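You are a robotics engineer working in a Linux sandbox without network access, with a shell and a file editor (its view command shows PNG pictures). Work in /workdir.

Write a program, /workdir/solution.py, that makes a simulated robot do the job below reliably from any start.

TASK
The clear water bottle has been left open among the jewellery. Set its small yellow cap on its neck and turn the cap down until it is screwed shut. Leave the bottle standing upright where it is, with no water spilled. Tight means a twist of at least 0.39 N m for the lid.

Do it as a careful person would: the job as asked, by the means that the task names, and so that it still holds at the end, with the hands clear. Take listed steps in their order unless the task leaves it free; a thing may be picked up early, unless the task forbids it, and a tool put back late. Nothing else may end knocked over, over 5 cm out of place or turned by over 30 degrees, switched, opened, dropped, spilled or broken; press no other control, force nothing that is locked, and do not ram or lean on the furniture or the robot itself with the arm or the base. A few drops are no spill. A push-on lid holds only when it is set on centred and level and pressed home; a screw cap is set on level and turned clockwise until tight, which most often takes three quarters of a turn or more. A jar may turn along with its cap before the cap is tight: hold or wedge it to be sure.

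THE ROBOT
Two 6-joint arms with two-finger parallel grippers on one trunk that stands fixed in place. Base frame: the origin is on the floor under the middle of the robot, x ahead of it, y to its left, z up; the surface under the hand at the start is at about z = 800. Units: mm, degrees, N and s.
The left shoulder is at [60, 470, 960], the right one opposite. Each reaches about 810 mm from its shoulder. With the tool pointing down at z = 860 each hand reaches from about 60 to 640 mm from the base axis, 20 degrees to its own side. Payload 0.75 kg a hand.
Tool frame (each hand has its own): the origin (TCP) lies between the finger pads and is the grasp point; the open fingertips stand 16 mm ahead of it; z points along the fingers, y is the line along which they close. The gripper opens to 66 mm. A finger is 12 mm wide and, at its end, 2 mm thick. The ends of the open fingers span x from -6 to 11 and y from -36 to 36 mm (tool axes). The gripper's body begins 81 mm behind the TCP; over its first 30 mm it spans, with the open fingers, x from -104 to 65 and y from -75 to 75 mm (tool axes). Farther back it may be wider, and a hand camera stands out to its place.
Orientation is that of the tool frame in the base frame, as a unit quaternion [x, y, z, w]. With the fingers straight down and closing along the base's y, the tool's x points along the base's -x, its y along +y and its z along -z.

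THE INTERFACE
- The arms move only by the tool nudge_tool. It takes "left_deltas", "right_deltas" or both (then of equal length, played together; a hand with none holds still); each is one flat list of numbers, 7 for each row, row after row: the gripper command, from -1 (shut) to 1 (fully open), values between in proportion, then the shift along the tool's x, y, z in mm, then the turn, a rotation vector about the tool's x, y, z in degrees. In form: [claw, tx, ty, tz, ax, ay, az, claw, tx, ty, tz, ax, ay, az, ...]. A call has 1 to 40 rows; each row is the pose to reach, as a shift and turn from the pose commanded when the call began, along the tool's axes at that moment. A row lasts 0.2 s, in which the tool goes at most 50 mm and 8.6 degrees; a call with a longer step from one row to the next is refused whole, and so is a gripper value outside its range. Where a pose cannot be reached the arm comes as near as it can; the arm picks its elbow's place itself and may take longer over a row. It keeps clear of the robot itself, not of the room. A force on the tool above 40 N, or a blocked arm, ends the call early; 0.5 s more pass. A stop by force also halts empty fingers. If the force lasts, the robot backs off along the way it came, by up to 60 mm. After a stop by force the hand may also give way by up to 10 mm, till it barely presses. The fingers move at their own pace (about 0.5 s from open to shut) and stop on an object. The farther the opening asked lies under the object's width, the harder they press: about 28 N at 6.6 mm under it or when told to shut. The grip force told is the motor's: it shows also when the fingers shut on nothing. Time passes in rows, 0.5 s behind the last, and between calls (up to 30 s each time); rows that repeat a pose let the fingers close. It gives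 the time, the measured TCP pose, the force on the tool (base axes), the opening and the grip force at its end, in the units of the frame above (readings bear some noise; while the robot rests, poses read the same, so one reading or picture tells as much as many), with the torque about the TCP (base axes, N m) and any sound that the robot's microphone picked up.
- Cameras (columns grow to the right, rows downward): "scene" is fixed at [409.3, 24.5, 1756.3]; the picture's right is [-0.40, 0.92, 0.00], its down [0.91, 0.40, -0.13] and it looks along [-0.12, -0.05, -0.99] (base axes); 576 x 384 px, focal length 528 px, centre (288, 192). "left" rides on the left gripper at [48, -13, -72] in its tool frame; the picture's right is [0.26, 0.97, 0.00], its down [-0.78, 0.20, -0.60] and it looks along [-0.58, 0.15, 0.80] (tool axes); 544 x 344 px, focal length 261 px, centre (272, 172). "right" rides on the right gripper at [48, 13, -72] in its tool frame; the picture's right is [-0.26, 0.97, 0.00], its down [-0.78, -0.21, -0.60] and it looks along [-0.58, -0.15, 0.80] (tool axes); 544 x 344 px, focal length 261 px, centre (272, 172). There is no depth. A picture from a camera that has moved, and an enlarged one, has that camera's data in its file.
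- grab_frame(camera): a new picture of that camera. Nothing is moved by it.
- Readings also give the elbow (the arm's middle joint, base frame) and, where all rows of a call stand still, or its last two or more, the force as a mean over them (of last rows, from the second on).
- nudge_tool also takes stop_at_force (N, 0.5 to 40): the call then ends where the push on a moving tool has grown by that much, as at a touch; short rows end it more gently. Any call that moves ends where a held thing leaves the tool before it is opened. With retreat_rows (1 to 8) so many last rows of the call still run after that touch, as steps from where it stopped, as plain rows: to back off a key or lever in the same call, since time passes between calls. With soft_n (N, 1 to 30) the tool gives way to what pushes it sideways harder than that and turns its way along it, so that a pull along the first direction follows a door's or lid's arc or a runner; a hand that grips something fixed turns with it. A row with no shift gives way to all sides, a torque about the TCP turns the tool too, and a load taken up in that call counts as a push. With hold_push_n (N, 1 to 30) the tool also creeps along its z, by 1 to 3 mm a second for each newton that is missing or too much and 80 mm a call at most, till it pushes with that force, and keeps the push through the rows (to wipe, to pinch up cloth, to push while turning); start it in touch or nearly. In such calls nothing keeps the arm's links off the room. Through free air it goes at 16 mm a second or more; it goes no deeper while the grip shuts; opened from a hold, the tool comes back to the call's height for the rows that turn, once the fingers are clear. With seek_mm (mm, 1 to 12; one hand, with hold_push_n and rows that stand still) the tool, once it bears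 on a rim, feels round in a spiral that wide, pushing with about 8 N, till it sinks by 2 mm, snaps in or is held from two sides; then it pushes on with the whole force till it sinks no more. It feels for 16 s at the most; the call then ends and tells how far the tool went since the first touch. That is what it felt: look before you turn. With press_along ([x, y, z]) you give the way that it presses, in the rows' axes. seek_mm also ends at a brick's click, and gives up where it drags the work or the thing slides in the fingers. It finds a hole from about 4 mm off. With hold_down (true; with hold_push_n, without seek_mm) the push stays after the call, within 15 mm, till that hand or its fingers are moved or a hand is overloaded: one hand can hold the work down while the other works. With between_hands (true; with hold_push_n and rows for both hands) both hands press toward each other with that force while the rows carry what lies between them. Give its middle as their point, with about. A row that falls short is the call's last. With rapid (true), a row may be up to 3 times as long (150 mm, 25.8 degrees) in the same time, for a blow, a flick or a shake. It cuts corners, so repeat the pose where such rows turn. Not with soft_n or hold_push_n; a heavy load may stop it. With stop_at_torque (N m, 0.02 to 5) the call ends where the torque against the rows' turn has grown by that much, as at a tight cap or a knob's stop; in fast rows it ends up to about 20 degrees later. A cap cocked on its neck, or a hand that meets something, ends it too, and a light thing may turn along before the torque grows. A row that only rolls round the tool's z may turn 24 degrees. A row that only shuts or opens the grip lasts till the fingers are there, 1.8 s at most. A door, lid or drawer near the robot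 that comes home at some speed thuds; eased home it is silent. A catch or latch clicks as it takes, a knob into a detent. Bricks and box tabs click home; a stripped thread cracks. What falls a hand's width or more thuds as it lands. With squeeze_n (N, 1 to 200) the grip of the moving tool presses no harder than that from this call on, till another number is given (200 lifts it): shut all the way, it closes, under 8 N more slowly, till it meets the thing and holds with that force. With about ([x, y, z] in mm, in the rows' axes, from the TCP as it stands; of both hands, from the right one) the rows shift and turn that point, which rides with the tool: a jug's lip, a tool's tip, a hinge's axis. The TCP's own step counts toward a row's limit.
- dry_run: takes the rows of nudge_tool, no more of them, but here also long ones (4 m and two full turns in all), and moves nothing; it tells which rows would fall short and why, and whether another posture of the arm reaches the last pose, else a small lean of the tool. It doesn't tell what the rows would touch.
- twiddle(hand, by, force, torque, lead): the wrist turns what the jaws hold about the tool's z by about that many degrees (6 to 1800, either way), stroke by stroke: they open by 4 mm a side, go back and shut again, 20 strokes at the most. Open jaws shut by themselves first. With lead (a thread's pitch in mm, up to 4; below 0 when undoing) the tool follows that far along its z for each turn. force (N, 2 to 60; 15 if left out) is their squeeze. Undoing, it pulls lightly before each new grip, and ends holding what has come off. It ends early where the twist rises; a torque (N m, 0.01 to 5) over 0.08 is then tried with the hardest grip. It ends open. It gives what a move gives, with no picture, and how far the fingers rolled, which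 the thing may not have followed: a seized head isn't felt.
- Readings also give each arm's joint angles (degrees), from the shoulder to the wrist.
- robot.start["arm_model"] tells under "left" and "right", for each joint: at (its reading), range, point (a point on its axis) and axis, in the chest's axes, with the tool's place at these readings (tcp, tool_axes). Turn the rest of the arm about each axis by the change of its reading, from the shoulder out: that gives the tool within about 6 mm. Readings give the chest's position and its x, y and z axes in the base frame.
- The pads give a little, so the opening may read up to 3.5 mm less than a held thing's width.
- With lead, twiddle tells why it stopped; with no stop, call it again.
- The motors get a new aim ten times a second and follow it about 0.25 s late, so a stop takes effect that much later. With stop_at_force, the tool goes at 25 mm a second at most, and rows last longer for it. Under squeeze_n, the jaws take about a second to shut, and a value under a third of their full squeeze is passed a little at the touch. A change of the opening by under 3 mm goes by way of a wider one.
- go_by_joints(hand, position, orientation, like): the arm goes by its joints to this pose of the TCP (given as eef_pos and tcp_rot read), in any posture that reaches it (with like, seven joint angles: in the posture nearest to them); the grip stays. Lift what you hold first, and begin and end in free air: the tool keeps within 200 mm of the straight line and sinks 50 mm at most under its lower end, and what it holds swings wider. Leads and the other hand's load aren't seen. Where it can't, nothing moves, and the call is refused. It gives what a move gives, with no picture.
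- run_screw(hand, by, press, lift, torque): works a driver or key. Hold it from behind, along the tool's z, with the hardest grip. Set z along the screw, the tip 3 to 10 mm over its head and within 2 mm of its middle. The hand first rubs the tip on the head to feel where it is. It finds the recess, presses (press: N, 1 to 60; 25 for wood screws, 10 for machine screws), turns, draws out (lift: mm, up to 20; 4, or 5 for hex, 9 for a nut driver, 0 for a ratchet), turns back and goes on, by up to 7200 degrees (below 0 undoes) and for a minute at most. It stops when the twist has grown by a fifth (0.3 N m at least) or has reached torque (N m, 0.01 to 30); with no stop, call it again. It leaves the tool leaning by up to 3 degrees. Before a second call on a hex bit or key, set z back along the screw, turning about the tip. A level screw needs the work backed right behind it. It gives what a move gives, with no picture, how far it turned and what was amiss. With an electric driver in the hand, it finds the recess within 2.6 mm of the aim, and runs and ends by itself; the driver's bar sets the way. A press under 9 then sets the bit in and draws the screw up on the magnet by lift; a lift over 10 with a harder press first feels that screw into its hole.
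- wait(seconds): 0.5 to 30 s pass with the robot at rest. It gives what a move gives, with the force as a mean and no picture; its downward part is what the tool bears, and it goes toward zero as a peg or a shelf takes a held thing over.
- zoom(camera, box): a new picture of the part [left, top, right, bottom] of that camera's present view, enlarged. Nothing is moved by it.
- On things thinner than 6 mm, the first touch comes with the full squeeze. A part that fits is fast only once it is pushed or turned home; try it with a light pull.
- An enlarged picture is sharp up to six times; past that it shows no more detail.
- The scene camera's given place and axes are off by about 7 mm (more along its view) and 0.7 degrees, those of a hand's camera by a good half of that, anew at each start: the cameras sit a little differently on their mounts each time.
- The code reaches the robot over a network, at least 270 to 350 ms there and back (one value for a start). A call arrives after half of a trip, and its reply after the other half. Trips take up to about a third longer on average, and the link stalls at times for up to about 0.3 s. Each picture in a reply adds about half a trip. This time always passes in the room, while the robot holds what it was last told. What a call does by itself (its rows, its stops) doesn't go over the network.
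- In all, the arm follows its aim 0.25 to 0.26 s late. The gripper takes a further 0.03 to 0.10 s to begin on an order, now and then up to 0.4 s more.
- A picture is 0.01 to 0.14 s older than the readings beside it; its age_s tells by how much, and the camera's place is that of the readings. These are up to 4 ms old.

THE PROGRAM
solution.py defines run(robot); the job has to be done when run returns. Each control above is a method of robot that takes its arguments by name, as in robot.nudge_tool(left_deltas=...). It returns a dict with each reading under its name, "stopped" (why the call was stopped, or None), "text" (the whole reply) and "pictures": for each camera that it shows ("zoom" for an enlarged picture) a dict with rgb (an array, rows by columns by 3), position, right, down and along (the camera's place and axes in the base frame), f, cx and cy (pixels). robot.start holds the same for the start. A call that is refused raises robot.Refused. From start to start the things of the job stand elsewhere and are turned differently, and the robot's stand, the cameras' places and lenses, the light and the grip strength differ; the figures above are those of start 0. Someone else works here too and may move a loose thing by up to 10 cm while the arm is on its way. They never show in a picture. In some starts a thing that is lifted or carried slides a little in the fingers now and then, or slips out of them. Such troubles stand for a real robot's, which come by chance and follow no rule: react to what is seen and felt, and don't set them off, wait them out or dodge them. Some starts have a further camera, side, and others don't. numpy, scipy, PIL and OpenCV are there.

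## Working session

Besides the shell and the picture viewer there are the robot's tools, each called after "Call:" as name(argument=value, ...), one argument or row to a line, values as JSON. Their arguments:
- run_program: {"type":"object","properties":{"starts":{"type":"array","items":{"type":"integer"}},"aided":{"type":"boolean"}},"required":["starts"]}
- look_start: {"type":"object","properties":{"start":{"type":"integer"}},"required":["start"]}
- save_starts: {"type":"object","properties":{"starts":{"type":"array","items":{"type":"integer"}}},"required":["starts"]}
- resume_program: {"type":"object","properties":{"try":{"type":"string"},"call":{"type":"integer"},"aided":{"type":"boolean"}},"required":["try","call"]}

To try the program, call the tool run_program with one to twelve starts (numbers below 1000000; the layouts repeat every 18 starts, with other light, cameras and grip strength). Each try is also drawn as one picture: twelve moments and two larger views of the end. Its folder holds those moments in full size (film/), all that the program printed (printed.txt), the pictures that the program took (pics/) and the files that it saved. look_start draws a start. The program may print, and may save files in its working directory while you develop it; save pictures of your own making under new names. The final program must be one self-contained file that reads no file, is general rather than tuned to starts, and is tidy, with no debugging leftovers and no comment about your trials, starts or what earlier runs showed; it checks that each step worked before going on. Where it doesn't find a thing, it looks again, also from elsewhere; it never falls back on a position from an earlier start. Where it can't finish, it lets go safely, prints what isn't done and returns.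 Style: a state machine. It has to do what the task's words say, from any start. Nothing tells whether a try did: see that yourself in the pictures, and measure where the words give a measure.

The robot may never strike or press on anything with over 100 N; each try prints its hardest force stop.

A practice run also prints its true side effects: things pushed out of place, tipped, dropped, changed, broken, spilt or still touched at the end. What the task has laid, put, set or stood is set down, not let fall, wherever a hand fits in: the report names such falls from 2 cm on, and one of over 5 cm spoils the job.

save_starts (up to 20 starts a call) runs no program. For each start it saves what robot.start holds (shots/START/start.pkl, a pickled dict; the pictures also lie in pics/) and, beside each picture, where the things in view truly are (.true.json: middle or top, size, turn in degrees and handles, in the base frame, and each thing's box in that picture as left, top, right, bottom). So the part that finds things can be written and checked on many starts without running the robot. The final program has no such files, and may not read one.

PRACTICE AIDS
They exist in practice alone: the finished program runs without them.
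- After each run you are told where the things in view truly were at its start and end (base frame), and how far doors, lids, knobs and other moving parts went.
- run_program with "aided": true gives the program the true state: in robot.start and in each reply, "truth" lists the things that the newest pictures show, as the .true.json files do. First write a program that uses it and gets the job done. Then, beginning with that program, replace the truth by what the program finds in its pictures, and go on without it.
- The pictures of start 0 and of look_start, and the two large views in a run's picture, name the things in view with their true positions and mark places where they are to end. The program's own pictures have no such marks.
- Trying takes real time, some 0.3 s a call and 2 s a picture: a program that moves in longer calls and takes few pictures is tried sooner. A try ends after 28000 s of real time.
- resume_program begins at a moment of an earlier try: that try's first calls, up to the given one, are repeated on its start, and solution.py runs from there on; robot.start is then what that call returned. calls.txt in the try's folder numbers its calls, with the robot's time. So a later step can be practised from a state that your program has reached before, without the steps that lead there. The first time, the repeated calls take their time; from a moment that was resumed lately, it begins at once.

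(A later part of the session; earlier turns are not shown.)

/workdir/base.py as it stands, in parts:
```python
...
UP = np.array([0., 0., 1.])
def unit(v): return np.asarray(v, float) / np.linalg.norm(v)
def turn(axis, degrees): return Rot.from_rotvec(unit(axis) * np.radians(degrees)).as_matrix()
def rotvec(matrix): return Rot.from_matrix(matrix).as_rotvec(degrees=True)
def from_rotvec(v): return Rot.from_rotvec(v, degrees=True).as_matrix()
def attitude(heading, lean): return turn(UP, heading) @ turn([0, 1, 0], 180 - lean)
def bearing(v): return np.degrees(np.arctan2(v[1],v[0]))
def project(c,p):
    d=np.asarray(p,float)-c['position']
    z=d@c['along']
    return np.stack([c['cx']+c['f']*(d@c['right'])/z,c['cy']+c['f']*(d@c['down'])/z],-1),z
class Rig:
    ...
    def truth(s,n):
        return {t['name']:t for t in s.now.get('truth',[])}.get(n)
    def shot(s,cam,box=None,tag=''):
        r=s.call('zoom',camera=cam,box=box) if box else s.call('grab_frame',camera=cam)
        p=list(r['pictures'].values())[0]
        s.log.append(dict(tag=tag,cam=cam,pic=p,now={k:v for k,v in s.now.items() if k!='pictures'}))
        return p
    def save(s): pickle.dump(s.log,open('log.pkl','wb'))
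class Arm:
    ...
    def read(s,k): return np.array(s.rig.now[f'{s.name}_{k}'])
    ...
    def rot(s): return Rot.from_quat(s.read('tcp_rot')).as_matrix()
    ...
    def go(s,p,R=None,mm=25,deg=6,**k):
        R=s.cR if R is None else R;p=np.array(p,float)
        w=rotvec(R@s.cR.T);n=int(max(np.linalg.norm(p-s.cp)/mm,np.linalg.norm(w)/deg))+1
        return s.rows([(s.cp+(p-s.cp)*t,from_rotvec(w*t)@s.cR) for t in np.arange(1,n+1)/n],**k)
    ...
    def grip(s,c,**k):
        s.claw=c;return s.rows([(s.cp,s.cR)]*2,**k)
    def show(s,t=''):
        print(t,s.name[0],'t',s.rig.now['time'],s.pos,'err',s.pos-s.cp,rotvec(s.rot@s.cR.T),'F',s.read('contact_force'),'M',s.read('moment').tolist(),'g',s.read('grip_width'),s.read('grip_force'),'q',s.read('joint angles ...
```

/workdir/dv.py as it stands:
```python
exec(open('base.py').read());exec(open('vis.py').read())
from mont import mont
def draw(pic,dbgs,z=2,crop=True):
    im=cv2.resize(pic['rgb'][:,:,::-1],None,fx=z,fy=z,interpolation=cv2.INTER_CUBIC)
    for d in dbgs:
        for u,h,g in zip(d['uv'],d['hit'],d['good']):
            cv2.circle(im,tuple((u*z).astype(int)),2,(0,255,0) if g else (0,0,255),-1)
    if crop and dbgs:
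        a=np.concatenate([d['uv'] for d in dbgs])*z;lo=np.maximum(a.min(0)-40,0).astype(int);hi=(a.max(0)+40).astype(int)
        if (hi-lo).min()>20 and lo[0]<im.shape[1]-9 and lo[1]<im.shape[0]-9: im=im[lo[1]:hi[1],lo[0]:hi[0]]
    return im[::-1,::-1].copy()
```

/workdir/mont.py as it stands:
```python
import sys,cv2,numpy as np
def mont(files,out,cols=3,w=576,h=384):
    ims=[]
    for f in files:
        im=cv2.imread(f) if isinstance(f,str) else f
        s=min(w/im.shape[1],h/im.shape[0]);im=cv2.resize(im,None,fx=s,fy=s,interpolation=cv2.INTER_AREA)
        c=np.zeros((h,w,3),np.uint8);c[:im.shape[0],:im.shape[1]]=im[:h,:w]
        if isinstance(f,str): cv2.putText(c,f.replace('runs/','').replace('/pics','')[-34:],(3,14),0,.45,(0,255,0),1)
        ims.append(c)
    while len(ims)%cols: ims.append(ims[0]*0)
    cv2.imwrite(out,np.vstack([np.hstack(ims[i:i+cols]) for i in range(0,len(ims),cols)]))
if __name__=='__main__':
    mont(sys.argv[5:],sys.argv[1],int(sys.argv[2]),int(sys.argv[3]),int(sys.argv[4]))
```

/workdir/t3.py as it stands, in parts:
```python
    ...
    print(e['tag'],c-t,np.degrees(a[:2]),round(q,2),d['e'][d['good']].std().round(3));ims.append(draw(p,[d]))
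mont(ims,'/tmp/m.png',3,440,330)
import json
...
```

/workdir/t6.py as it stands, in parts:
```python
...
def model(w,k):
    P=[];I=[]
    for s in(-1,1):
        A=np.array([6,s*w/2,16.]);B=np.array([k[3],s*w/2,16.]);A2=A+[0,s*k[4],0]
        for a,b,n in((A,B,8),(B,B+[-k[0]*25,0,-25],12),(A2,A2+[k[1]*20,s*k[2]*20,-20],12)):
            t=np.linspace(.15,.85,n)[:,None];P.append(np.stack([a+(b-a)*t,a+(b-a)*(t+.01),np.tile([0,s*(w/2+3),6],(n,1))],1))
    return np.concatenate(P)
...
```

```bash
cd /workdir; cat > vis.py <<'E'
from scipy.ndimage import map_coordinates
from scipy.optimize import least_squares,minimize
CAP=np.array([(15.5,-6.5),(16.0,-5.9),(16.0,-5.2),(15.5,3.9),(15.05,5.2),(14.35,6.05),(13.1,6.5)])
RING=np.array([(16.0,-2.1),(16.0,1.4),(15.4,2.1)])
RING_BORE=14.85
def yellowness(pic,blur=1.):
    x=cv2.GaussianBlur(pic['rgb'].astype(np.float32),(0,0),blur)
    return 3*(x[...,1]-x[...,2])/(x.sum(-1)+30)
def brightness(pic,blur):
    return np.log(cv2.GaussianBlur(pic['rgb'].astype(np.float32).mean(-1),(0,0),blur)+5)
def sample(img,uv):
    return map_coordinates(img,[uv[...,1]-.5,uv[...,0]-.5],order=1,cval=np.nan)
def frame_of(axis,toward):
    x=unit(toward-axis*(toward@axis))
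    return np.c_[x,np.cross(axis,x),axis]
def ray(pic,uv):
    return unit(pic['along']+pic['right']*(uv[0]-pic['cx'])/pic['f']+pic['down']*(uv[1]-pic['cy'])/pic['f'])
def outline(pic,profile,centre,axis,count=160):
    F=frame_of(axis,pic['position']-centre)
    a=np.radians(np.arange(0,360,3.))
    loc=np.concatenate([np.c_[r*np.cos(a),r*np.sin(a),np.full_like(a,z)] for r,z in profile])
    uv=project(pic,centre+loc@F.T)[0]
    idx=cv2.convexHull(uv.astype(np.float32),returnPoints=False).ravel();idx=np.r_[idx,idx[0]]
    seg=np.diff(uv[idx],axis=0);arc=np.r_[0,np.cumsum(np.linalg.norm(seg,axis=1))]
    at=(np.arange(count)+.5)*arc[-1]/count
    pts=np.stack([np.interp(at,arc,loc[idx,k]) for k in range(3)],-1)
    t=seg[np.searchsorted(arc,at)-1];n=np.c_[t[:,1],-t[:,0]]/np.linalg.norm(t,axis=1)[:,None]
    return pts,n,F
def cap_edges(pic,centre,axis):
    pts,n,F=outline(pic,CAP,centre,axis)
    return pts@F.T,n
def ring_edges(pic,centre,axis):
    pts,n,F=outline(pic,RING,centre,axis)
    steep=unit(pic['position']-centre)@axis
    if steep>.9: return pts@F.T,n
    keep=pts[:,0]>-4;pts,n=pts[keep],n[keep]
    r,z=(RING_BORE,RING[-1,1]) if steep>0 else (17.,RING[0,1])
    a=np.radians(np.linspace(-70,70,50))
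    inner=np.c_[r*np.cos(a),r*np.sin(a),np.full_like(a,z)]
    uv=project(pic,centre+inner@F.T)[0];t=np.gradient(uv,axis=0);m=np.c_[t[:,1],-t[:,0]]/np.linalg.norm(t,axis=1)[:,None]
    m*=np.sign(m[25]@(project(pic,centre+F@inner[25]+axis*z)[0]-uv[25]))
    return np.r_[pts,inner]@F.T,np.r_[n,m]
def sweep(pic,edges,centre,axis,slack):
    scale=pic['f']/project(pic,centre)[1]
    Y=yellowness(pic,max(.7,scale*.5))
    view=unit(centre-pic['position']);F=frame_of(view,pic['right'])
    g=np.arange(-slack,slack+.1,1.25);grid=np.stack(np.meshgrid(g,g),-1).reshape(-1,2)@F[:,:2].T
    best=(-9,centre);dist=np.linalg.norm(centre-pic['position'])
    for depth in np.linspace(-slack,slack,2*int(slack/dist/.05+.7)+3)[1:-1]*1.2:
        c=centre+view*depth;pts,n=edges(pic,c,axis);pts,n=pts[::3],n[::3]
        uv=project(pic,c+grid[:,None]+pts)[0];h=max(1.,1.2*scale)
        s=np.tanh(np.nan_to_num(sample(Y,uv-h*n)-sample(Y,uv+h*n))/.15).mean(1)
        if s.max()>best[0]:best=(s.max(),c+grid[s.argmax()])
    return best
def fit(pic,edges,centre,axis,reach=2.5,stiff=.02,dbg=None):
    centre=np.array(centre,float);axis0=axis
    scale=pic['f']/project(pic,centre)[1]
    Y=yellowness(pic,max(.7,scale*.12));B=brightness(pic,max(.7,scale*.12))
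    for span in (reach,reach*.8,1.5,1.2,1.,.8,.8):
        pts,n=edges(pic,centre,axis)
        uv=project(pic,centre+pts)[0]
        s=np.linspace(-1,1,61)*max(span*scale,2.5);h=max(1.,.2*scale)
        q=uv[:,None]+n[:,None]*s[None,:,None];hn=h*n[:,None]
        drop=np.nan_to_num(sample(Y,q-hn)-sample(Y,q+hn))
        if edges is cap_edges and span<1.3:
            top=(pts@axis>5)[:,None]
            dB=np.nan_to_num(sample(B,q-hn)-sample(B,q+hn))
            glint=(np.nan_to_num(sample(B,q)-np.maximum(sample(B,q[:,:1]),sample(B,q[:,-1:]+3*hn))).max(1)>-.02)[:,None]
            drop=drop+top*glint*dB*(dB.max(1,keepdims=True)>.08)
        k=drop.argmax(1);st=drop.max(1)
        w=np.clip(st/(np.percentile(st,60)+1e-6),0,1)*(st>.03)
        hit=uv+n*s[k][:,None]
        F=frame_of(axis,pic['right']+.3*pic['down'])[:,:2]
        def res(x):
            R=from_rotvec(F@x[3:])
            e=((project(pic,centre+x[:3]+pts@R.T)[0]-hit)*n).sum(1)/scale
            sig=span*.15
            return np.r_[w*np.sign(e)*sig*np.sqrt(np.log1p((e/sig)**2)),stiff*np.degrees(R@axis-axis0)]
        x=least_squares(res,np.zeros(5),method='lm',max_nfev=120).x
        R=from_rotvec(F@x[3:]);centre=centre+x[:3];axis=R@axis
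    e=((project(pic,centre+pts@R.T)[0]-hit)*n).sum(1)/scale
    good=(abs(e)<max(.35,.8/scale))&(w>.3)
    if dbg is not None: dbg.update(uv=project(pic,centre+pts@R.T)[0],hit=hit,good=good,e=e,pts=pts,n=n,st=st)
    return centre,axis,good.mean()
def finger_edges(width):
    P=[]
    for s in(-1,1):
        A=np.array([7.5,s*width/2,16.]);B=A-[10,0,0];C=A+[0,s*2.2,0]
        for a,b,n in((A,B,8),(B,B+[-3.3,0,-25],12),(C,C+[4.8,s*7,-20],12)):
            t=np.linspace(.15,.85,n)[:,None];P.append(np.stack([a+(b-a)*t,a+(b-a)*(t+.01),np.tile([2,s*(width/2+3),6],(n,1))],1))
    return np.concatenate(P)
def mount_error(pic,pos,rot,width):
    P=finger_edges(width);best=np.zeros(3)
    for step,count,blur in((2.,8,3.),(.7,4,1.5),(.2,4,.8)):
        g=np.arange(-count,count+1)*step;grid=best+np.stack(np.meshgrid(g,g,g),-1).reshape(-1,3)
        u=project(pic,pos+(P-best)@rot.T)[0];t=u[:,1]-u[:,0];n=np.c_[t[:,1],-t[:,0]];n/=np.linalg.norm(n,axis=1)[:,None];n*=np.sign((n*(u[:,0]-u[:,2])).sum(1))[:,None]
        uv=project(pic,pos+(P[:,0]-grid[:,None])@rot.T)[0];B=brightness(pic,blur);h=1.5*blur
        s=np.tanh(np.nan_to_num(sample(B,uv+h*n)-sample(B,uv-h*n))/.6).mean(1);best=grid[s.argmax()]
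    return best,s.max()
E
cat > arm2.py <<'E'
LEAD_UP=np.array([.15,.4,.35,.3,.2,.25]);LEAD_DOWN=np.array([-.15,-1.3,-.35,-.3,-.35,-.25])
class Hand(Arm):
    def __init__(s,rig,name,model=None):
        s.rig=rig;s.name=name;s.claw=1.;s.cp,s.cR=s.pos,s.rot
        s.model=model or rig.robot.start['arm_model'][name];s.chest=np.array(rig.now['chest position'])
        s.shoulder=s.chest+s.model['point'][1];s.mount=np.zeros(3)
    def jac(s):
        m=s.model;q=s.read('joint angles');R=np.eye(3);t=np.zeros(3);P=[];A=[]
        for i,ax in enumerate(m['axis']):
            if np.linalg.norm(ax)<.5:continue
            p=R@m['point'][i]+t;a=R@unit(ax);P.append(p);A.append(a);T=turn(a,q[i]-m['at'][i]);R=T@R;t=T@(t-p)+p
        return np.radians(np.c_[np.cross(A,R@m['tcp']+t-np.array(P)),200*np.array(A)].T)
    def gap(s,p,R): return np.r_[p-s.pos,200*np.radians(rotvec(R@s.rot.T))]
    def aim(s,p,R,**k):
        J=s.jac();inv=np.linalg.solve(J.T@J+.02*np.eye(6),J.T)
        need=inv@s.gap(p,R);g=s.gap(s.cp,s.cR);lead=inv@g
        want=np.where(need>0,LEAD_UP,LEAD_DOWN)
        small=np.where(need>0,np.maximum(lead,LEAD_UP),np.minimum(lead,LEAD_DOWN))
        want=np.where(abs(need)>3,want,small)
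        g=g+J@((want-lead)*np.clip(abs(need)/.1,0,1))
        return s.go(p+g[:3],from_rotvec(np.degrees(g[3:]/200))@R,**k)
    def settle(s,p,R,n=3,tol=.8,**k):
        for i in range(n):
            s.aim(p,R,**k);print('     settle',s.pos-p,rotvec(s.rot@R.T))
            if np.linalg.norm(p-s.pos)<tol:break
    def picture(s,c,r,tag=''):
        cam=s.camera();u,z=project(cam,c);h=r*cam['f']/z
        p=s.rig.shot(s.name,[int(np.clip(x,0,m)) for x,m in zip((u[0]-h*1.3,u[1]-h,u[0]+h*1.3,u[1]+h),(544,344,544,344))],tag)
        p['position']=p['position']+s.rot@s.mount;return p
    def calibrate(s,pic):
        s.mount,q=mount_error(pic,s.pos,s.rot,s.read('grip_width'));print('mount',s.mount,q)
        s.cam={k:s.rot.T@pic[k] for k in('right','down','along')};s.cam['position']=s.rot.T@(pic['position']-s.pos)+s.mount;s.lens={k:pic[k] for k in('f','cx','cy')}
    def camera(s):
        c={k:s.rot@v for k,v in s.cam.items()};c['position']+=s.pos;return {**c,**s.lens}
    def see(s,edges,c,slack,axis=UP,pic=None,tag=''):
        pic=pic or s.picture(c,18+slack,tag)
        sc,c1=sweep(pic,edges,np.array(c,float),axis,slack);d={}
        c2,a,q=fit(pic,edges,c1,axis,dbg=d);s.rig.log[-1].setdefault('dbg',[]).append(d);s.rig.log[-1].setdefault('fit',[]).append((edges.__name__,c,slack,c2,a))
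        print(f'  {s.name[0]} {tag} {edges.__name__[:4]} at',c2,'tool',s.rot.T@(c2-s.pos),'tilt',np.degrees(a[:2]),f'{sc:.2f} {q:.2f}')
        return c2,a
def level(a):
    return from_rotvec(np.degrees(np.cross(UP,a)))
def tr(g):
    print('  TRUTH',[(t['centre'],t['yaw'],t['tilt']) for t in (g.truth('water bottle'),g.truth('lid')) if t],'call',g.now['time'])
E
cat > e3.py <<'E'
GRASP=np.array([4.,0,12.])
def run(robot):
    g=Rig(robot);L=Hand(g,'left');R=Hand(g,'right')
    b=np.array(g.truth('water bottle')['centre']);c=np.array(g.truth('lid')['centre'])
    try:
        for a in(L,R):a.calibrate(robot.start['pictures'][a.name])
        R.go([300,-300,1120],attitude(30,0))
        A=attitude(-25,45)
        L.go(c+[0,0,150]-60*A[:,2],A)
        L.go(c+[0,0,30]-60*A[:,2],A)
        c,a=L.see(cap_edges,c,28);A=level(a)@attitude(-25,45)
        L.aim(c-A@GRASP+[0,0,20],A)
        c,a=L.see(cap_edges,c,8);A=level(a)@attitude(-25,45)
        L.settle(c-A@GRASP+[0,0,1],A,mm=8)
        c,a=L.see(cap_edges,c,5,a);L.show()
        L.grip(-1);L.show();c,a=L.see(cap_edges,c,5,a);tr(g)
        held=L.rot.T@(c-L.pos);ha=L.rot.T@a
        L.go(L.cp+[0,0,60]-30*A[:,2]*[1,1,0],mm=15)
        L.go(np.r_[L.cp[:2],1060]);h=bearing(b-L.shoulder);A=attitude(h+40,45)
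        ring=np.r_[b[:2],998]
        L.go(ring+[0,0,60]-90*A[:,2]*[1,1,0],A)
        c,a=L.see(cap_edges,L.pos+L.rot@held,5,L.rot@ha);tr(g)
        h=bearing(b-R.shoulder);A=attitude(h,90);P=np.r_[b[:2],958]
        R.go(P-150*A[:,2]+[0,0,100],attitude(h,20))
        R.go(P-80*A[:,2],A);r=ring
        for d,sl in((35,28),(-2,8)):
            r,a=R.see(ring_edges,r,sl)
            R.settle(r-40*a-d*A[:,2],level(a)@A,mm=10,n=2)
        r,a=R.see(ring_edges,r,6);tr(g);R.show()
        R.grip(-1);R.show();r,a=R.see(ring_edges,r,6);tr(g)
        g.shot('scene')
        A=L.cR
        L.go(ring+[0,0,50]-A@held,A)
        for up,sl in((36,20),(30,6),(30,4)):
            pic=L.picture((ring+L.pos+L.rot@held)/2,38+sl/2)
            c,a=L.see(cap_edges,L.pos+L.rot@held,3,L.rot@ha,pic=pic);held=L.rot.T@(c-L.pos);ha=L.rot.T@a
            ring,ra=L.see(ring_edges,ring,sl,pic=pic);tr(g)
            if sl==4:break
            A=level(ra)@level(a).T@L.rot
            L.settle(ring+up*ra-A@held,A,mm=8)
        L.show();R.show()
        pickle.dump(dict(L={k:v for k,v in vars(L).items() if k!='rig'},R={k:v for k,v in vars(R).items() if k!='rig'},held=held,ha=ha,ring=ring,ra=ra,r=r),open('state.pkl','wb'))
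    finally: g.save()
E
cat base.py vis.py arm2.py e3.py > solution.py; cat > show.py <<'E'
import sys
from dv import *
log=pickle.load(open(f'runs/{sys.argv[1]}/log.pkl','rb'))
sel=eval(sys.argv[2]) if len(sys.argv)>2 else range(len(log))
ims=[]
for i in sel:
    e=log[i];im=draw(e['pic'],e.get('dbg',[]),crop=False);cv2.putText(im,f"{i} {e['cam']} {e['tag']}",(5,35),0,1.2,(0,255,0),2);ims.append(im)
k=int(sys.argv[3]) if len(sys.argv)>3 else 4
mont(ims,'/tmp/m.png',k,1600//k,1012//k)
E
```

```text
(no output)
```

Call:
run_program(
  starts=[0],
  aided=true,
)

```text
start 0: the program ran to its end; ended at 51 s after 37 calls; force stops 0; side effects: water bottle is still touched; water bottle/cap is still touched; picture: runs/008_start0/film.png
truly, at the start (base frame, mm): water bottle middle [478.0, 25.0, 907.0], turned 34.0 degrees; lid middle [370.0, -30.0, 806.0], turned -90.0 degrees; rose gold butterfly bracelet middle [599.0, -132.0, 854.0], turned -88.0 degrees; rose gold butterfly bracelet chain middle [596.0, -93.0, 844.0]; rose gold marquise ring middle [529.0, -310.0, 820.0], turned -88.0 degrees
truly, at the end (base frame, mm): water bottle middle [478.0, 25.0, 907.0], turned 34.0 degrees; lid middle [482.0, 26.0, 1026.0], turned -71.0 degrees; rose gold butterfly bracelet chain middle [596.0, -93.0, 844.0]; rose gold butterfly bracelet middle [599.0, -132.0, 854.0], turned -88.0 degrees; silver butterfly bracelet chain middle [634.0, -94.0, 846.0]; silver butterfly bracelet middle [636.0, -131.0, 854.0], turned -88.0 degrees; bracelet display block middle [618.0, -132.0, 827.0], turned -90.0 degrees; knot ring tray middle [594.0, -242.0, 811.0], turned -91.0 degrees; green ring dish middle [550.0, 340.0, 809.0], turned -90.0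 degrees; brown watch middle [808.0, -76.0, 837.0], turned -90.0 degrees; rose gold marquise ring middle [529.0, -310.0, 820.0], turned -88.0 degrees; pearl sprig ring middle [552.0, -309.0, 820.0], turned -88.0 degrees; shell ring tray middle [564.0, -309.0, 811.0], turned -88.0 degrees; grey watch tray middle [813.0, -76.0, 818.0], turned -90.0 degrees; cleaning basket middle [730.0, 285.0, 824.0], turned -90.0 degrees; white ring dish middle [810.0, 160.0, 809.0], turned -90.0 degrees
)] call 15.7
  l  cap_ at [ 418.4   32.1 1048.2] tool [ 3.2  0.6 12.9] tilt [1.3 1.1] 0.79 0.74
  TRUTH [([478.0, 25.0, 907.0], 34.0, 1), ([409.0, 23.0, 1054.0], -71.0, 2)] call 22.6
  r  ring at [ 459.7   34.4 1002.6] tool [-43.1  19.6  76.9] tilt [-5.5  3.2] 0.59 0.73
     settle [-0.9 -0.7  1.1] [ 0.1  0.4 -0.3]
     settle [-0.4  0.6 -1.4] [-0.3  0.1  0.2]
  r  ring at [ 459.6   32.3 1002.6] tool [-40.6  -2.2  33. ] tilt [-7.4  2.8] 0.52 0.78
     settle [-0.6 -1.1 -0.3] [-0.   0.4  0.3]
     settle [ 0.9 -0.6  0.2] [-0.4 -0.4 -0.2]
  r  ring at [ 460.9   31.9 1000.3] tool [-37.6  -0.2  -1.8] tilt [-6.4  1.6] 0.34 0.69
  TRUTH [([478.0, 25.0, 907.0], 34.0, 1), ([411.0, 23.0, 1054.0], -71.0, 2)] call 36.6
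 r t 36.6 [466.9  31.3 963.1] err [-0.  -3.2  0.8] [-0.3  0.5 -0.1] F [ -7.8 -12.8   5. ] M [-0.33, 0.23, 0.06] g 66.1 0.0 q [ 52  37   0  96   2 -46 -10]
 r t 39.3 [467.2  32.5 964. ] err [ 0.3 -2.   1.7] [-0.2  0.1 -0.4] F [-4.8 -7.8  3.9] M [-0.01, -0.14, 0.05] g 46.4 27.5 q [ 52  38   0  96   3 -46 -10]
  r  ring at [ 464.6   34.2 1005.8] tool [-41.8  -2.9   1.7] tilt [ 5.6 -9. ] 0.41 0.56
  TRUTH [([478.0, 25.0, 907.0], 34.0, 1), ([411.0, 23.0, 1054.0], -71.0, 2)] call 39.3
  l  cap_ at [ 476.3   25.2 1049. ] tool [ 3.2  0.5 13.2] tilt [1.3 1.1] 0.77 0.74
  l  ring at [488.7  34.9 989.3] tool [37.4 11.8 63.3] tilt [ 1.2 -2.9] 0.63 0.70
  TRUTH [([478.0, 25.0, 907.0], 34.0, 1), ([468.0, 17.0, 1055.0], -71.0, 2)] call 42.0
     settle [-0.2 -1.   0. ] [-0.1  0.3 -0.2]
     settle [ 1.3  1.  -1.5] [ 0.5 -0.3  0.1]
     settle [-0.1 -1.1 -1.6] [-0.   0.2 -0.1]
  l  cap_ at [ 488.6   31.5 1023.6] tool [ 3.8 -0.1 12.7] tilt [ 1.2 -2.6] 0.77 0.75
  l  ring at [489.7  34.6 990.7] tool [26.3  1.1 36.8] tilt [ 0.8 -2.9] 0.88 0.90
  TRUTH [([478.0, 25.0, 907.0], 34.0, 1), ([480.0, 22.0, 1030.0], -71.0, 2)] call 47.2
     settle [ 0.2 -0.7  2.1] [-0.5  0.2  0. ]
     settle [0.  0.7 0.1] [-0.1  0.   0.2]
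  l  cap_ at [ 490.9   34.4 1019.9] tool [ 4.   0.5 13.9] tilt [ 0.6 -2.8] 0.76 0.78
  l  ring at [490.1  34.3 991. ] tool [24.8 -1.6 33.9] tilt [ 1.  -2.6] 0.89 0.93
  TRUTH [([478.0, 25.0, 907.0], 34.0, 1), ([482.0, 26.0, 1026.0], -71.0, 3)] call 50.1
 l t 50.1 [ 483.9   33.9 1032.5] err [  1.2  -1.2 -12.4] [0.6 1.3 0.3] F [ 11.5 -17.7   4.6] M [0.15, 0.2, 0.17] g 30.8 28.3 q [ 56  33   0  58 -39  65  57]
 r t 50.1 [467.6  33.1 963.8] err [ 0.7 -1.4  1.5] [-0.1  0.1 -0.3] F [-2.5 -4.8  3. ] M [-0.17, -0.06, 0.01] g 46.4 27.7 q [ 52  38   0  96   3 -46 -10]
```

```bash
cd /workdir; r=$(ls runs | tail -1); head -c 2300 runs/$r/printed.txt; tail -1 runs/$r/calls.txt; python show.py $r
```

```text
mount [ 1.8 -1.3  0.2] 0.6794648
mount [-4.5 -4.2  1.6] 0.682181
  l  cap_ at [387.4 -15.6 802.2] tool [25.7 21.8 95.3] tilt [-1.5 -0.9] 0.88 1.00
  l  cap_ at [387.4 -19.3 803.7] tool [17.9 -2.3 26.6] tilt [-1.1 -0.9] 0.73 0.78
     settle [ 2.  -2.9  3.1] [ 0.1 -0.5 -0.6]
     settle [ 0.9 -2.   1.3] [-0.6  0.1  0.1]
     settle [-0.6 -0.6 -0.2] [ 0.1 -0.1 -0.1]
  l  cap_ at [387.6 -19.6 804.1] tool [ 3.9  0.6 12.7] tilt [-0.6 -0.9] 0.78 0.78
 l t 13.4 [381.5 -17.7 815.8] err [ 0.9 -1.  -7.9] [0.1 0.5 0.4] F [  5.9 -11.3  -5.2] M [-0.31, 0.2, -0.13] g 66.1 0.0 q [ 66  41   0  89 -68  31  95]
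 l t 15.7 [380.4 -16.9 815.9] err [-0.2 -0.2 -7.8] [0.7 0.2 0.1] F [ 2.7 -6.   0.1] M [-0.18, 0.08, -0.28] g 30.8 28.0 q [ 66  41   0  90 -68  32  95]
  l  cap_ at [386.7 -18.9 804.7] tool [ 3.4  0.5 12.5] tilt [-0.4 -1.2] 0.50 0.80
  TRUTH [([478.0, 25.0, 907.0], 34.0, 1), ([370.0, -30.0, 807.0], -90.0, 0)] call 15.7
  l  cap_ at [ 418.4   32.1 1048.2] tool [ 3.2  0.6 12.9] tilt [1.3 1.1] 0.79 0.74
  TRUTH [([478.0, 25.0, 907.0], 34.0, 1), ([409.0, 23.0, 1054.0], -71.0, 2)] call 22.6
  r  ring at [ 459.7   34.4 1002.6] tool [-43.1  19.6  76.9] tilt [-5.5  3.2] 0.59 0.73
     settle [-0.9 -0.7  1.1] [ 0.1  0.4 -0.3]
     settle [-0.4  0.6 -1.4] [-0.3  0.1  0.2]
  r  ring at [ 459.6   32.3 1002.6] tool [-40.6  -2.2  33. ] tilt [-7.4  2.8] 0.52 0.78
     settle [-0.6 -1.1 -0.3] [-0.   0.4  0.3]
     settle [ 0.9 -0.6  0.2] [-0.4 -0.4 -0.2]
  r  ring at [ 460.9   31.9 1000.3] tool [-37.6  -0.2  -1.8] tilt [-6.4  1.6] 0.34 0.69
  TRUTH [([478.0, 25.0, 907.0], 34.0, 1), ([411.0, 23.0, 1054.0], -71.0, 2)] call 36.6
 r t 36.6 [466.9  31.3 963.1] err [-0.  -3.2  0.8] [-0.3  0.5 -0.1] F [ -7.8 -12.8   5. ] M [-0.33, 0.23, 0.06] g 66.1 0.0 q [ 52  37   0  96   2 -46 -10]
 r t 39.3 [467.2  32.5 964. ] err [ 0.3 -2.   1.7] [-0.2  0.1 -0.4] F [-4.8 -7.8  3.9] M [-0.01, -0.14, 0.05] g 46.4 27.5 q [ 52  38   0  96   3 -46 -10]
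  r  ring at [ 464.6   34.2 1005.8] tool [-41.8  -2.9   1.7] tilt [ 5.6 -9. ] 0.41 0.56
  TRUTH [([478.0, 25.0, 907.0], 34.0, 1), ([411.0, 23.0, 1054.0], -71.0, 2)] call 39.3
  l  cap_ at [ 476.3   25.2 1049. ] tool [ 3.2  0.5 13.2] tilt [1.3 1.1] 0.77 0.74
  l  ring at [488.7  34.9 989.3] tool [37.4 11.8 63.3] tilt [ 1.2 -2.9] 0.63 0.70
  TRUTH [([478.0, 25.0, 937 50.5 s zoom
```

View /tmp/m.png

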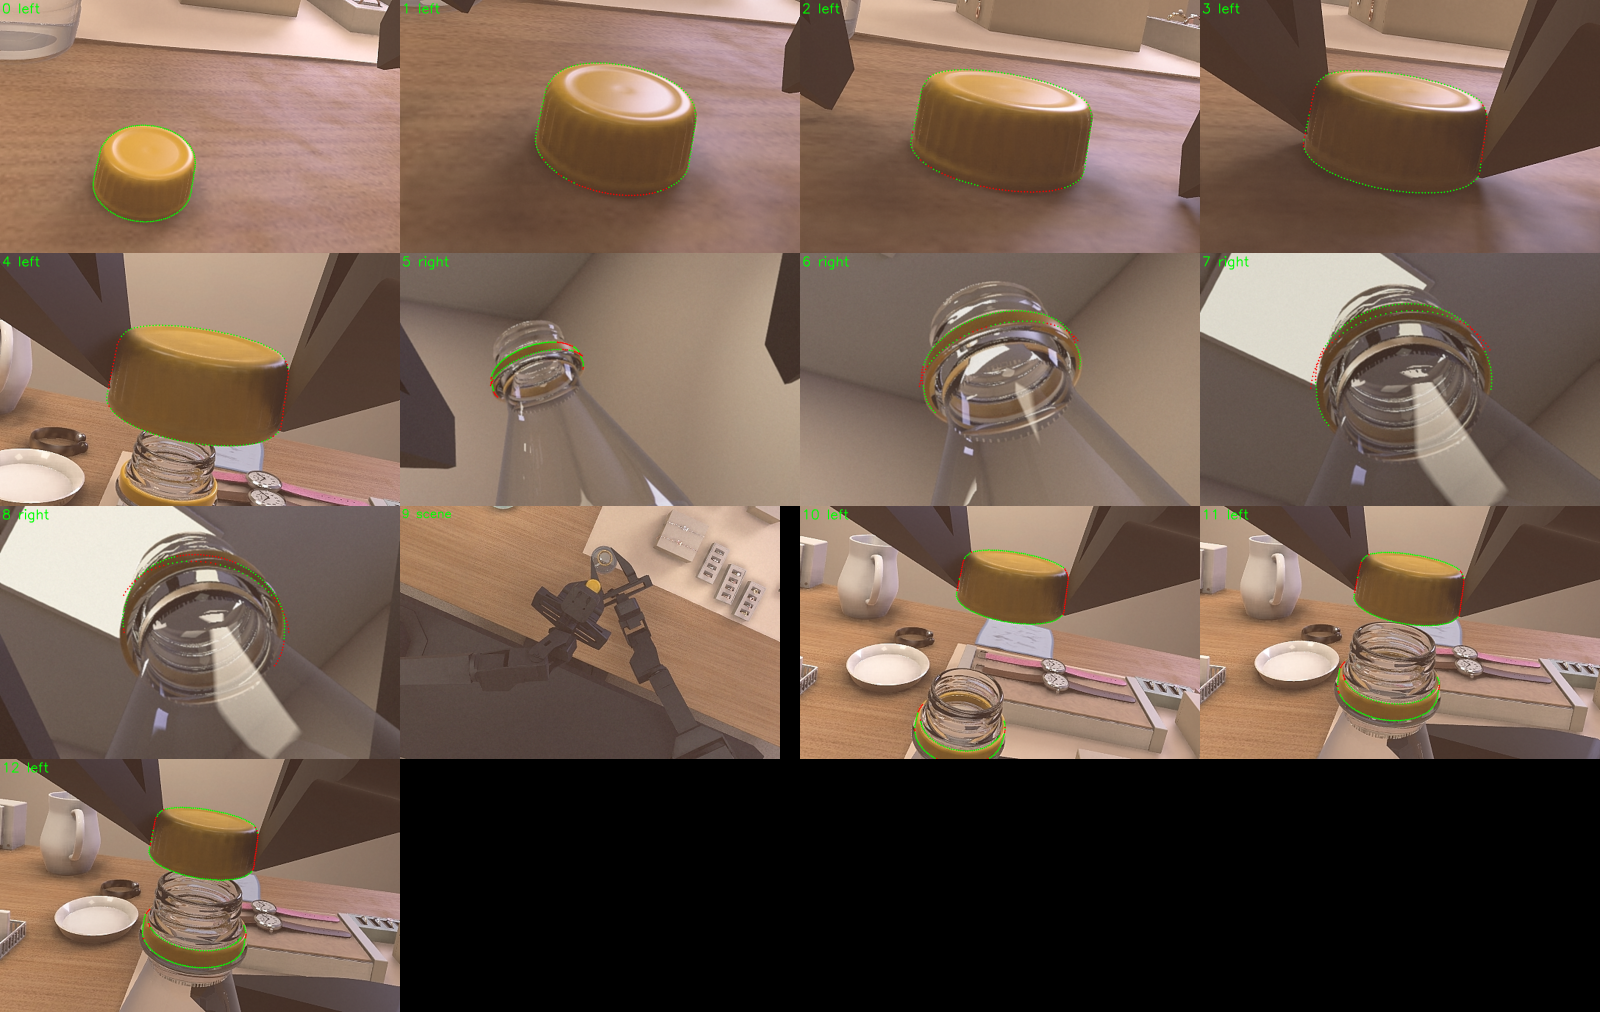

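```bash
cd /workdir; cat > mk.sh <<'E'
# usage: mk.sh run exp
cat base.py vis.py arm2.py > solution.py
python -c "print('STATE=pickle.loads(%r)'%open('runs/$1/state.pkl','rb').read())" >> solution.py
cat $2 >> solution.py
E
cat > e4.py <<'E'
def run(robot):
    g=Rig(robot);S=STATE;L=Hand(g,'left',S['L']['model']);R=Hand(g,'right',S['R']['model'])
    vars(L).update(S['L']);vars(R).update(S['R'])
    held,ha,ring,ra=S['held'],S['ha'],S['ring'],S['ra']
    def sh(t=''):
        print(t,'cap-ring',L.pos+L.rot@held-ring,'err',L.pos-L.cp,'F',L.read('contact_force'),'M',L.read('moment').tolist(),'RM',R.read('moment')[2],[(t['centre'],t['yaw'],t['tilt']) for t in (g.truth('water bottle'),g.truth('lid')) if t],g.now.get('sound',''))
    def look():
        pic=L.picture(ring+8*UP,34)
        L.see(cap_edges,L.pos+L.rot@held,3,L.rot@ha,pic=pic);L.see(ring_edges,ring,8,pic=pic)
    try:
        A=L.rot
        L.aim(ring+22*ra-A@held,A,mm=3);sh()
        for i in range(6):
            L.go(L.cp-3*ra,mm=2);sh()
            if i in(1,5):look()
        for i in range(8):
            T=turn(ra,-10);pv=L.cp+L.cR@held
            L.go(pv+T@(L.cp-pv),T@L.cR,deg=3);sh()
            if i in(3,7):look()
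        L.grip(.5);sh();look()
        g.shot('right');g.shot('scene')
        print(g.now.keys())
    finally: g.save()
E
bash mk.sh 008_start0 e4.py
```

```text
(no output)
```

Call:
resume_program(
  try="008_start0",
  call=37,
  aided=true,
)

```text
start 0: the program ran to its end; ended at 81 s after 23 calls; force stops 0; side effects: water bottle is still touched; picture: runs/009_start0/film.png
truly, at the start (base frame, mm): water bottle middle [478.0, 25.0, 907.0], turned 34.0 degrees; lid middle [370.0, -30.0, 806.0], turned -90.0 degrees; rose gold butterfly bracelet middle [599.0, -132.0, 854.0], turned -88.0 degrees; rose gold butterfly bracelet chain middle [596.0, -93.0, 844.0]; rose gold marquise ring middle [529.0, -310.0, 820.0], turned -88.0 degrees
truly, at the end (base frame, mm): water bottle middle [478.0, 27.0, 907.0], turned 34.0 degrees; rose gold butterfly bracelet chain middle [596.0, -93.0, 844.0]; lid middle [494.0, -118.0, 808.0], turned 70.0 degrees; rose gold butterfly bracelet middle [599.0, -132.0, 854.0], turned -88.0 degrees; silver butterfly bracelet chain middle [634.0, -94.0, 846.0]; silver butterfly bracelet middle [636.0, -131.0, 854.0], turned -88.0 degrees; bracelet display block middle [618.0, -132.0, 827.0], turned -90.0 degrees; rose gold butterfly bracelet chain middle [599.0, -170.0, 844.0]; silver butterfly bracelet chain middle [636.0, -169.0, 846.0]; rose gold blossom ring middle [602.0, -242.0, 819.0], turned -91.0 degrees; knot ring tray middle [594.0, -242.0, 811.0], turned -91.0 degrees; gold pearl ring middle [623.0, -242.0, 820.0], turned -91.0 degrees; green ring dish middle [550.0, 340.0, 809.0], turned -90.0 degrees; brown watch middle [808.0, -76.0, 837.0], turned -90.0 degrees; rose gold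 marquise ring middle [529.0, -310.0, 820.0], turned -88.0 degrees; pearl sprig ring middle [552.0, -309.0, 820.0], turned -88.0 degrees
1.2 -8.9 19.4] err [-1.9 -7.5 21.4] F [  7.1 -14.2  14.8] M [0.22, 0.18, 0.08] RM -0.06 [([478.0, 26.0, 907.0], 34.0, 1), ([480.0, 18.0, 1020.0], -100.0, 3)] 
 cap-ring [ -3.9 -12.1  18.9] err [ -4.6 -10.5  20.8] F [  6.3 -13.8  16.2] M [0.17, 0.23, 0.06] RM 0.04 [([478.0, 26.0, 907.0], 34.0, 2), ([479.0, 17.0, 1020.0], -110.0, 4)] 
  l  cap_ at [ 486.5   23.1 1011.2] tool [ 3.3  1.4 12.8] tilt [-0.6 -1.6] 0.40 0.71
  l  ring at [483.8  32.4 990.3] tool [24.6  4.8 21. ] tilt [ 2.1 -1.7] 0.83 0.64
 cap-ring [ -8.3 -12.9  19.8] err [ -8.8 -11.3  21.7] F [-11.    0.1   5.9] M [-0.26, -0.29, 0.15] RM -0.1 [([477.0, 27.0, 907.0], 34.0, 2), ([476.0, 18.0, 1020.0], -119.0, 4)] 
 cap-ring [-11.  -14.2  20.8] err [-11.4 -12.6  22.7] F [-9.1 -1.4  8. ] M [-0.11, -0.18, 0.18] RM 0.01 [([477.0, 27.0, 907.0], 34.0, 2), ([475.0, 18.0, 1020.0], -129.0, 4)] 
 cap-ring [-12.8 -15.9  22.3] err [-13.2 -14.3  24.2] F [-14.3   1.8   8. ] M [-0.05, -0.18, 0.2] RM -0.03 [([477.0, 27.0, 907.0], 34.0, 2), ([474.0, 17.0, 1020.0], -139.0, 4)] 
 cap-ring [-14.6 -17.3  23.3] err [-14.9 -15.7  25.2] F [-16.3   0.5   8.9] M [0.02, -0.14, 0.31] RM -0.02 [([477.0, 27.0, 907.0], 34.0, 2), ([473.0, 16.0, 1020.0], -148.0, 4)] 
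  l  cap_ at [ 476.3   17.9 1015.7] tool [ 3.5  1.3 12.3] tilt [-0.9 -1.4] 0.87 0.76
  l  ring at [478.7  27.5 993.7] tool [26.1  3.6 20.7] tilt [ 3.3 -0.1] 0.32 0.86
 cap-ring [-0.3 -1.7  3. ] err [-0.7 -0.6  5.2] F [-0.7 -0.7  2.9] M [-0.13, 0.06, 0.01] RM 0.01 [([478.0, 27.0, 907.0], 34.0, 2), ([494.0, -118.0, 808.0], 70.0, 180)] 
  l  cap_ at [485.9  35.4 993.3] tool [ 6.5 -3.3 12.2] tilt [ -3.3 -11.4] 0.12 0.28
  l  ring at [480.   24.5 994. ] tool [-1.7 -9.7 18.9] tilt [ 2. -0.] 0.61 0.81
dict_keys(['stopped', 'text', 'time', 'left_eef_pos', 'left_tcp_rot', 'left_contact_force', 'left_moment', 'left_grip_width', 'left_grip_force', 'left_joint angles', 'left_elbow', 'right_eef_pos', 'right_tcp_rot', 'right_contact_force', 'right_moment', 'right_grip_width', 'right_grip_force', 'right_joint angles', 'right_elbow', 'chest position', 'chest axes', '1.67 times; it has an f, cx and cy of its own', 'truth', 'pictures', 'arm_model', "left joints allow a turn about the tool's z of", '1.88 times; it has an f, cx and cy of its own', '1.87 times; it has an f, cx and cy of its own', '1.84 times; it has an f, cx and cy of its own', '1.78 times; it has an f, cx and cy of its own', 'left_mean force', 'right_mean force', '1.85 times; it has an f, cx and cy of its own', 'taken'])
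```

```bash
cd /workdir; r=$(ls runs | tail -1); head -c 2000 runs/$r/printed.txt; tail -1 runs/$r/calls.txt; python show.py $r
```

```text
 cap-ring [ 0.1 -1.3 22.8] err [-0.6  0.6  7.1] F [ 2.4 -3.1  6.8] M [0.15, 0.29, 0.19] RM 0.02 [([478.0, 25.0, 907.0], 34.0, 1), ([481.0, 24.0, 1020.0], -71.0, 3)] 
 cap-ring [ 0.8 -1.8 22.6] err [ 0.  -0.   9.9] F [ 3.6 -5.1  8.5] M [0.14, 0.23, 0.18] RM 0.08 [([479.0, 25.0, 907.0], 34.0, 0), ([482.0, 23.0, 1020.0], -71.0, 3)] 
 cap-ring [ 2.2 -2.7 22.7] err [ 1.4 -1.  12.9] F [  8.4 -14.1  13.3] M [0.08, 0.28, 0.19] RM 0.02 [([479.0, 25.0, 907.0], 34.0, 0), ([483.0, 22.0, 1020.0], -71.0, 3)] 
  l  cap_ at [ 491.6   31.7 1015. ] tool [ 3.5  0.5 12.5] tilt [-0.3 -2.8] 0.77 0.73
  l  ring at [491.9  34.1 992.1] tool [20.   1.4 28.5] tilt [ 1.  -2.2] 0.90 0.90
 cap-ring [ 2.4 -2.8 22.8] err [ 1.6 -1.1 15.9] F [  7.8 -13.8  14.5] M [0.08, 0.31, 0.17] RM -0.02 [([479.0, 25.0, 907.0], 34.0, 0), ([483.0, 22.0, 1021.0], -71.0, 3)] 
 cap-ring [ 2.6 -2.7 22.7] err [ 1.8 -1.1 18.7] F [  7.  -14.7  16.4] M [0.04, 0.37, 0.15] RM -0.04 [([479.0, 25.0, 907.0], 34.0, 0), ([483.0, 22.0, 1020.0], -71.0, 3)] 
 cap-ring [ 2.6 -2.8 22.6] err [ 1.8 -1.4 21.6] F [ 4.8 -8.5 16.1] M [0.06, 0.33, 0.17] RM 0.06 [([479.0, 25.0, 907.0], 34.0, 0), ([483.0, 22.0, 1020.0], -71.0, 3)] 
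 cap-ring [ 2.8 -2.9 22.6] err [ 2.  -1.5 24.6] F [  6.9 -12.5  18.9] M [0.01, 0.38, 0.16] RM 0.04 [([479.0, 25.0, 907.0], 34.0, 0), ([483.0, 22.0, 1020.0], -71.0, 2)] 
  l  cap_ at [ 492.5   31.4 1014.9] tool [ 3.2  0.5 12.8] tilt [-0.5 -2. ] 0.75 0.75
  l  ring at [492.1  34.3 992.2] tool [20.4  2.1 27.8] tilt [ 1.2 -2.1] 0.90 0.92
 cap-ring [ 2.4 -4.6 21.6] err [ 1.6 -3.2 23.6] F [  7.1 -12.2  17.4] M [0.14, 0.11, 0.15] RM -0.08 [([478.0, 25.0, 907.0], 34.0, 1), ([482.0, 20.0, 1020.0], -81.0, 3)] 
 cap-ring [ 0.7 -6.7 20.4] err [-0.  -5.3 22.4] F [  6.6 -13.   17. ] M [0.18, 0.17, 0.15] RM -0.02 [([478.0, 26.0, 907.0], 34.0, 1), ([481.0, 19.0, 1020.0], -91.0, 3)] 
 cap-ring [-1.2 -8.9 19.4] err [-1.9 -7.5 21.4] F [  7.1 -14.2  14.8] M [0.22, 0.18, 0.08] RM -0.06 [([478.0, 26.0, 907.0], 34.0, 1), ([480.0, 18.0, 160 80.8 s grab_frame
```

View /tmp/m.png

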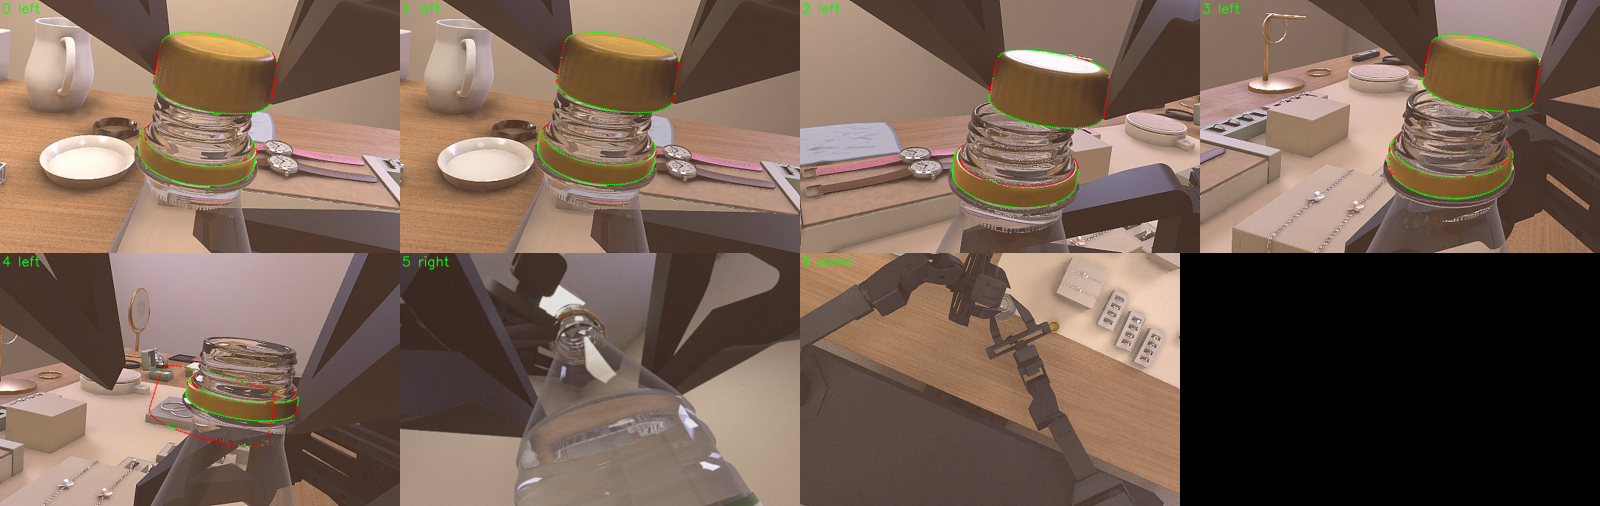

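```bash
cd /workdir; sed -i 's/^RING=.*/RING=np.array([(15.35,-2.0),(15.35,1.3),(14.8,2.0)])/; s/^RING_BORE=.*/RING_BORE=14.25/; s/(17.,RING/(16.4,RING/' vis.py; cat > e4.py <<'E'
def run(robot):
    g=Rig(robot);S=STATE;L=Hand(g,'left',S['L']['model']);R=Hand(g,'right',S['R']['model'])
    vars(L).update(S['L']);vars(R).update(S['R'])
    held,ha,ring,ra=S['held'],S['ha'],S['ring'],S['ra']
    def sh(t=''):
        print(t,L.pos+L.rot@held-ring,'err',L.pos-L.cp,'F',L.read('contact_force'),'M',L.read('moment').tolist(),[(np.array(t['centre'],int).tolist(),t['yaw'],t['tilt']) for t in (g.truth('water bottle'),g.truth('lid')) if t],g.now.get('sound',''))
    def look():
        nonlocal held,ha,ring,ra
        pic=L.picture(ring+10*UP,32)
        c,a=L.see(cap_edges,L.pos+L.rot@held,3,L.rot@ha,pic=pic);ring,ra=L.see(ring_edges,ring,8,pic=pic)
        held=L.rot.T@(c-L.pos);ha=L.rot.T@a
        o=level(ra).T@(c-ring);print('   OFFSET',o);return o
    try:
        A=L.rot
        for i in range(5):
            o=look()
            if np.hypot(*o[:2])<.7 and o[2]<25:break
            L.aim(ring+23*ra-A@held,A,mm=3);sh()
        for i in range(4):
            L.aim(ring+(o[2]-4)*ra-A@held,A,mm=3);sh();o=look()
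        pickle.dump(dict(L={k:v for k,v in vars(L).items() if k!='rig'},R={k:v for k,v in vars(R).items() if k!='rig'},held=held,ha=ha,ring=ring,ra=ra),open('state.pkl','wb'))
    finally: g.save()
E
bash mk.sh 008_start0 e4.py
```

```text
(no output)
```

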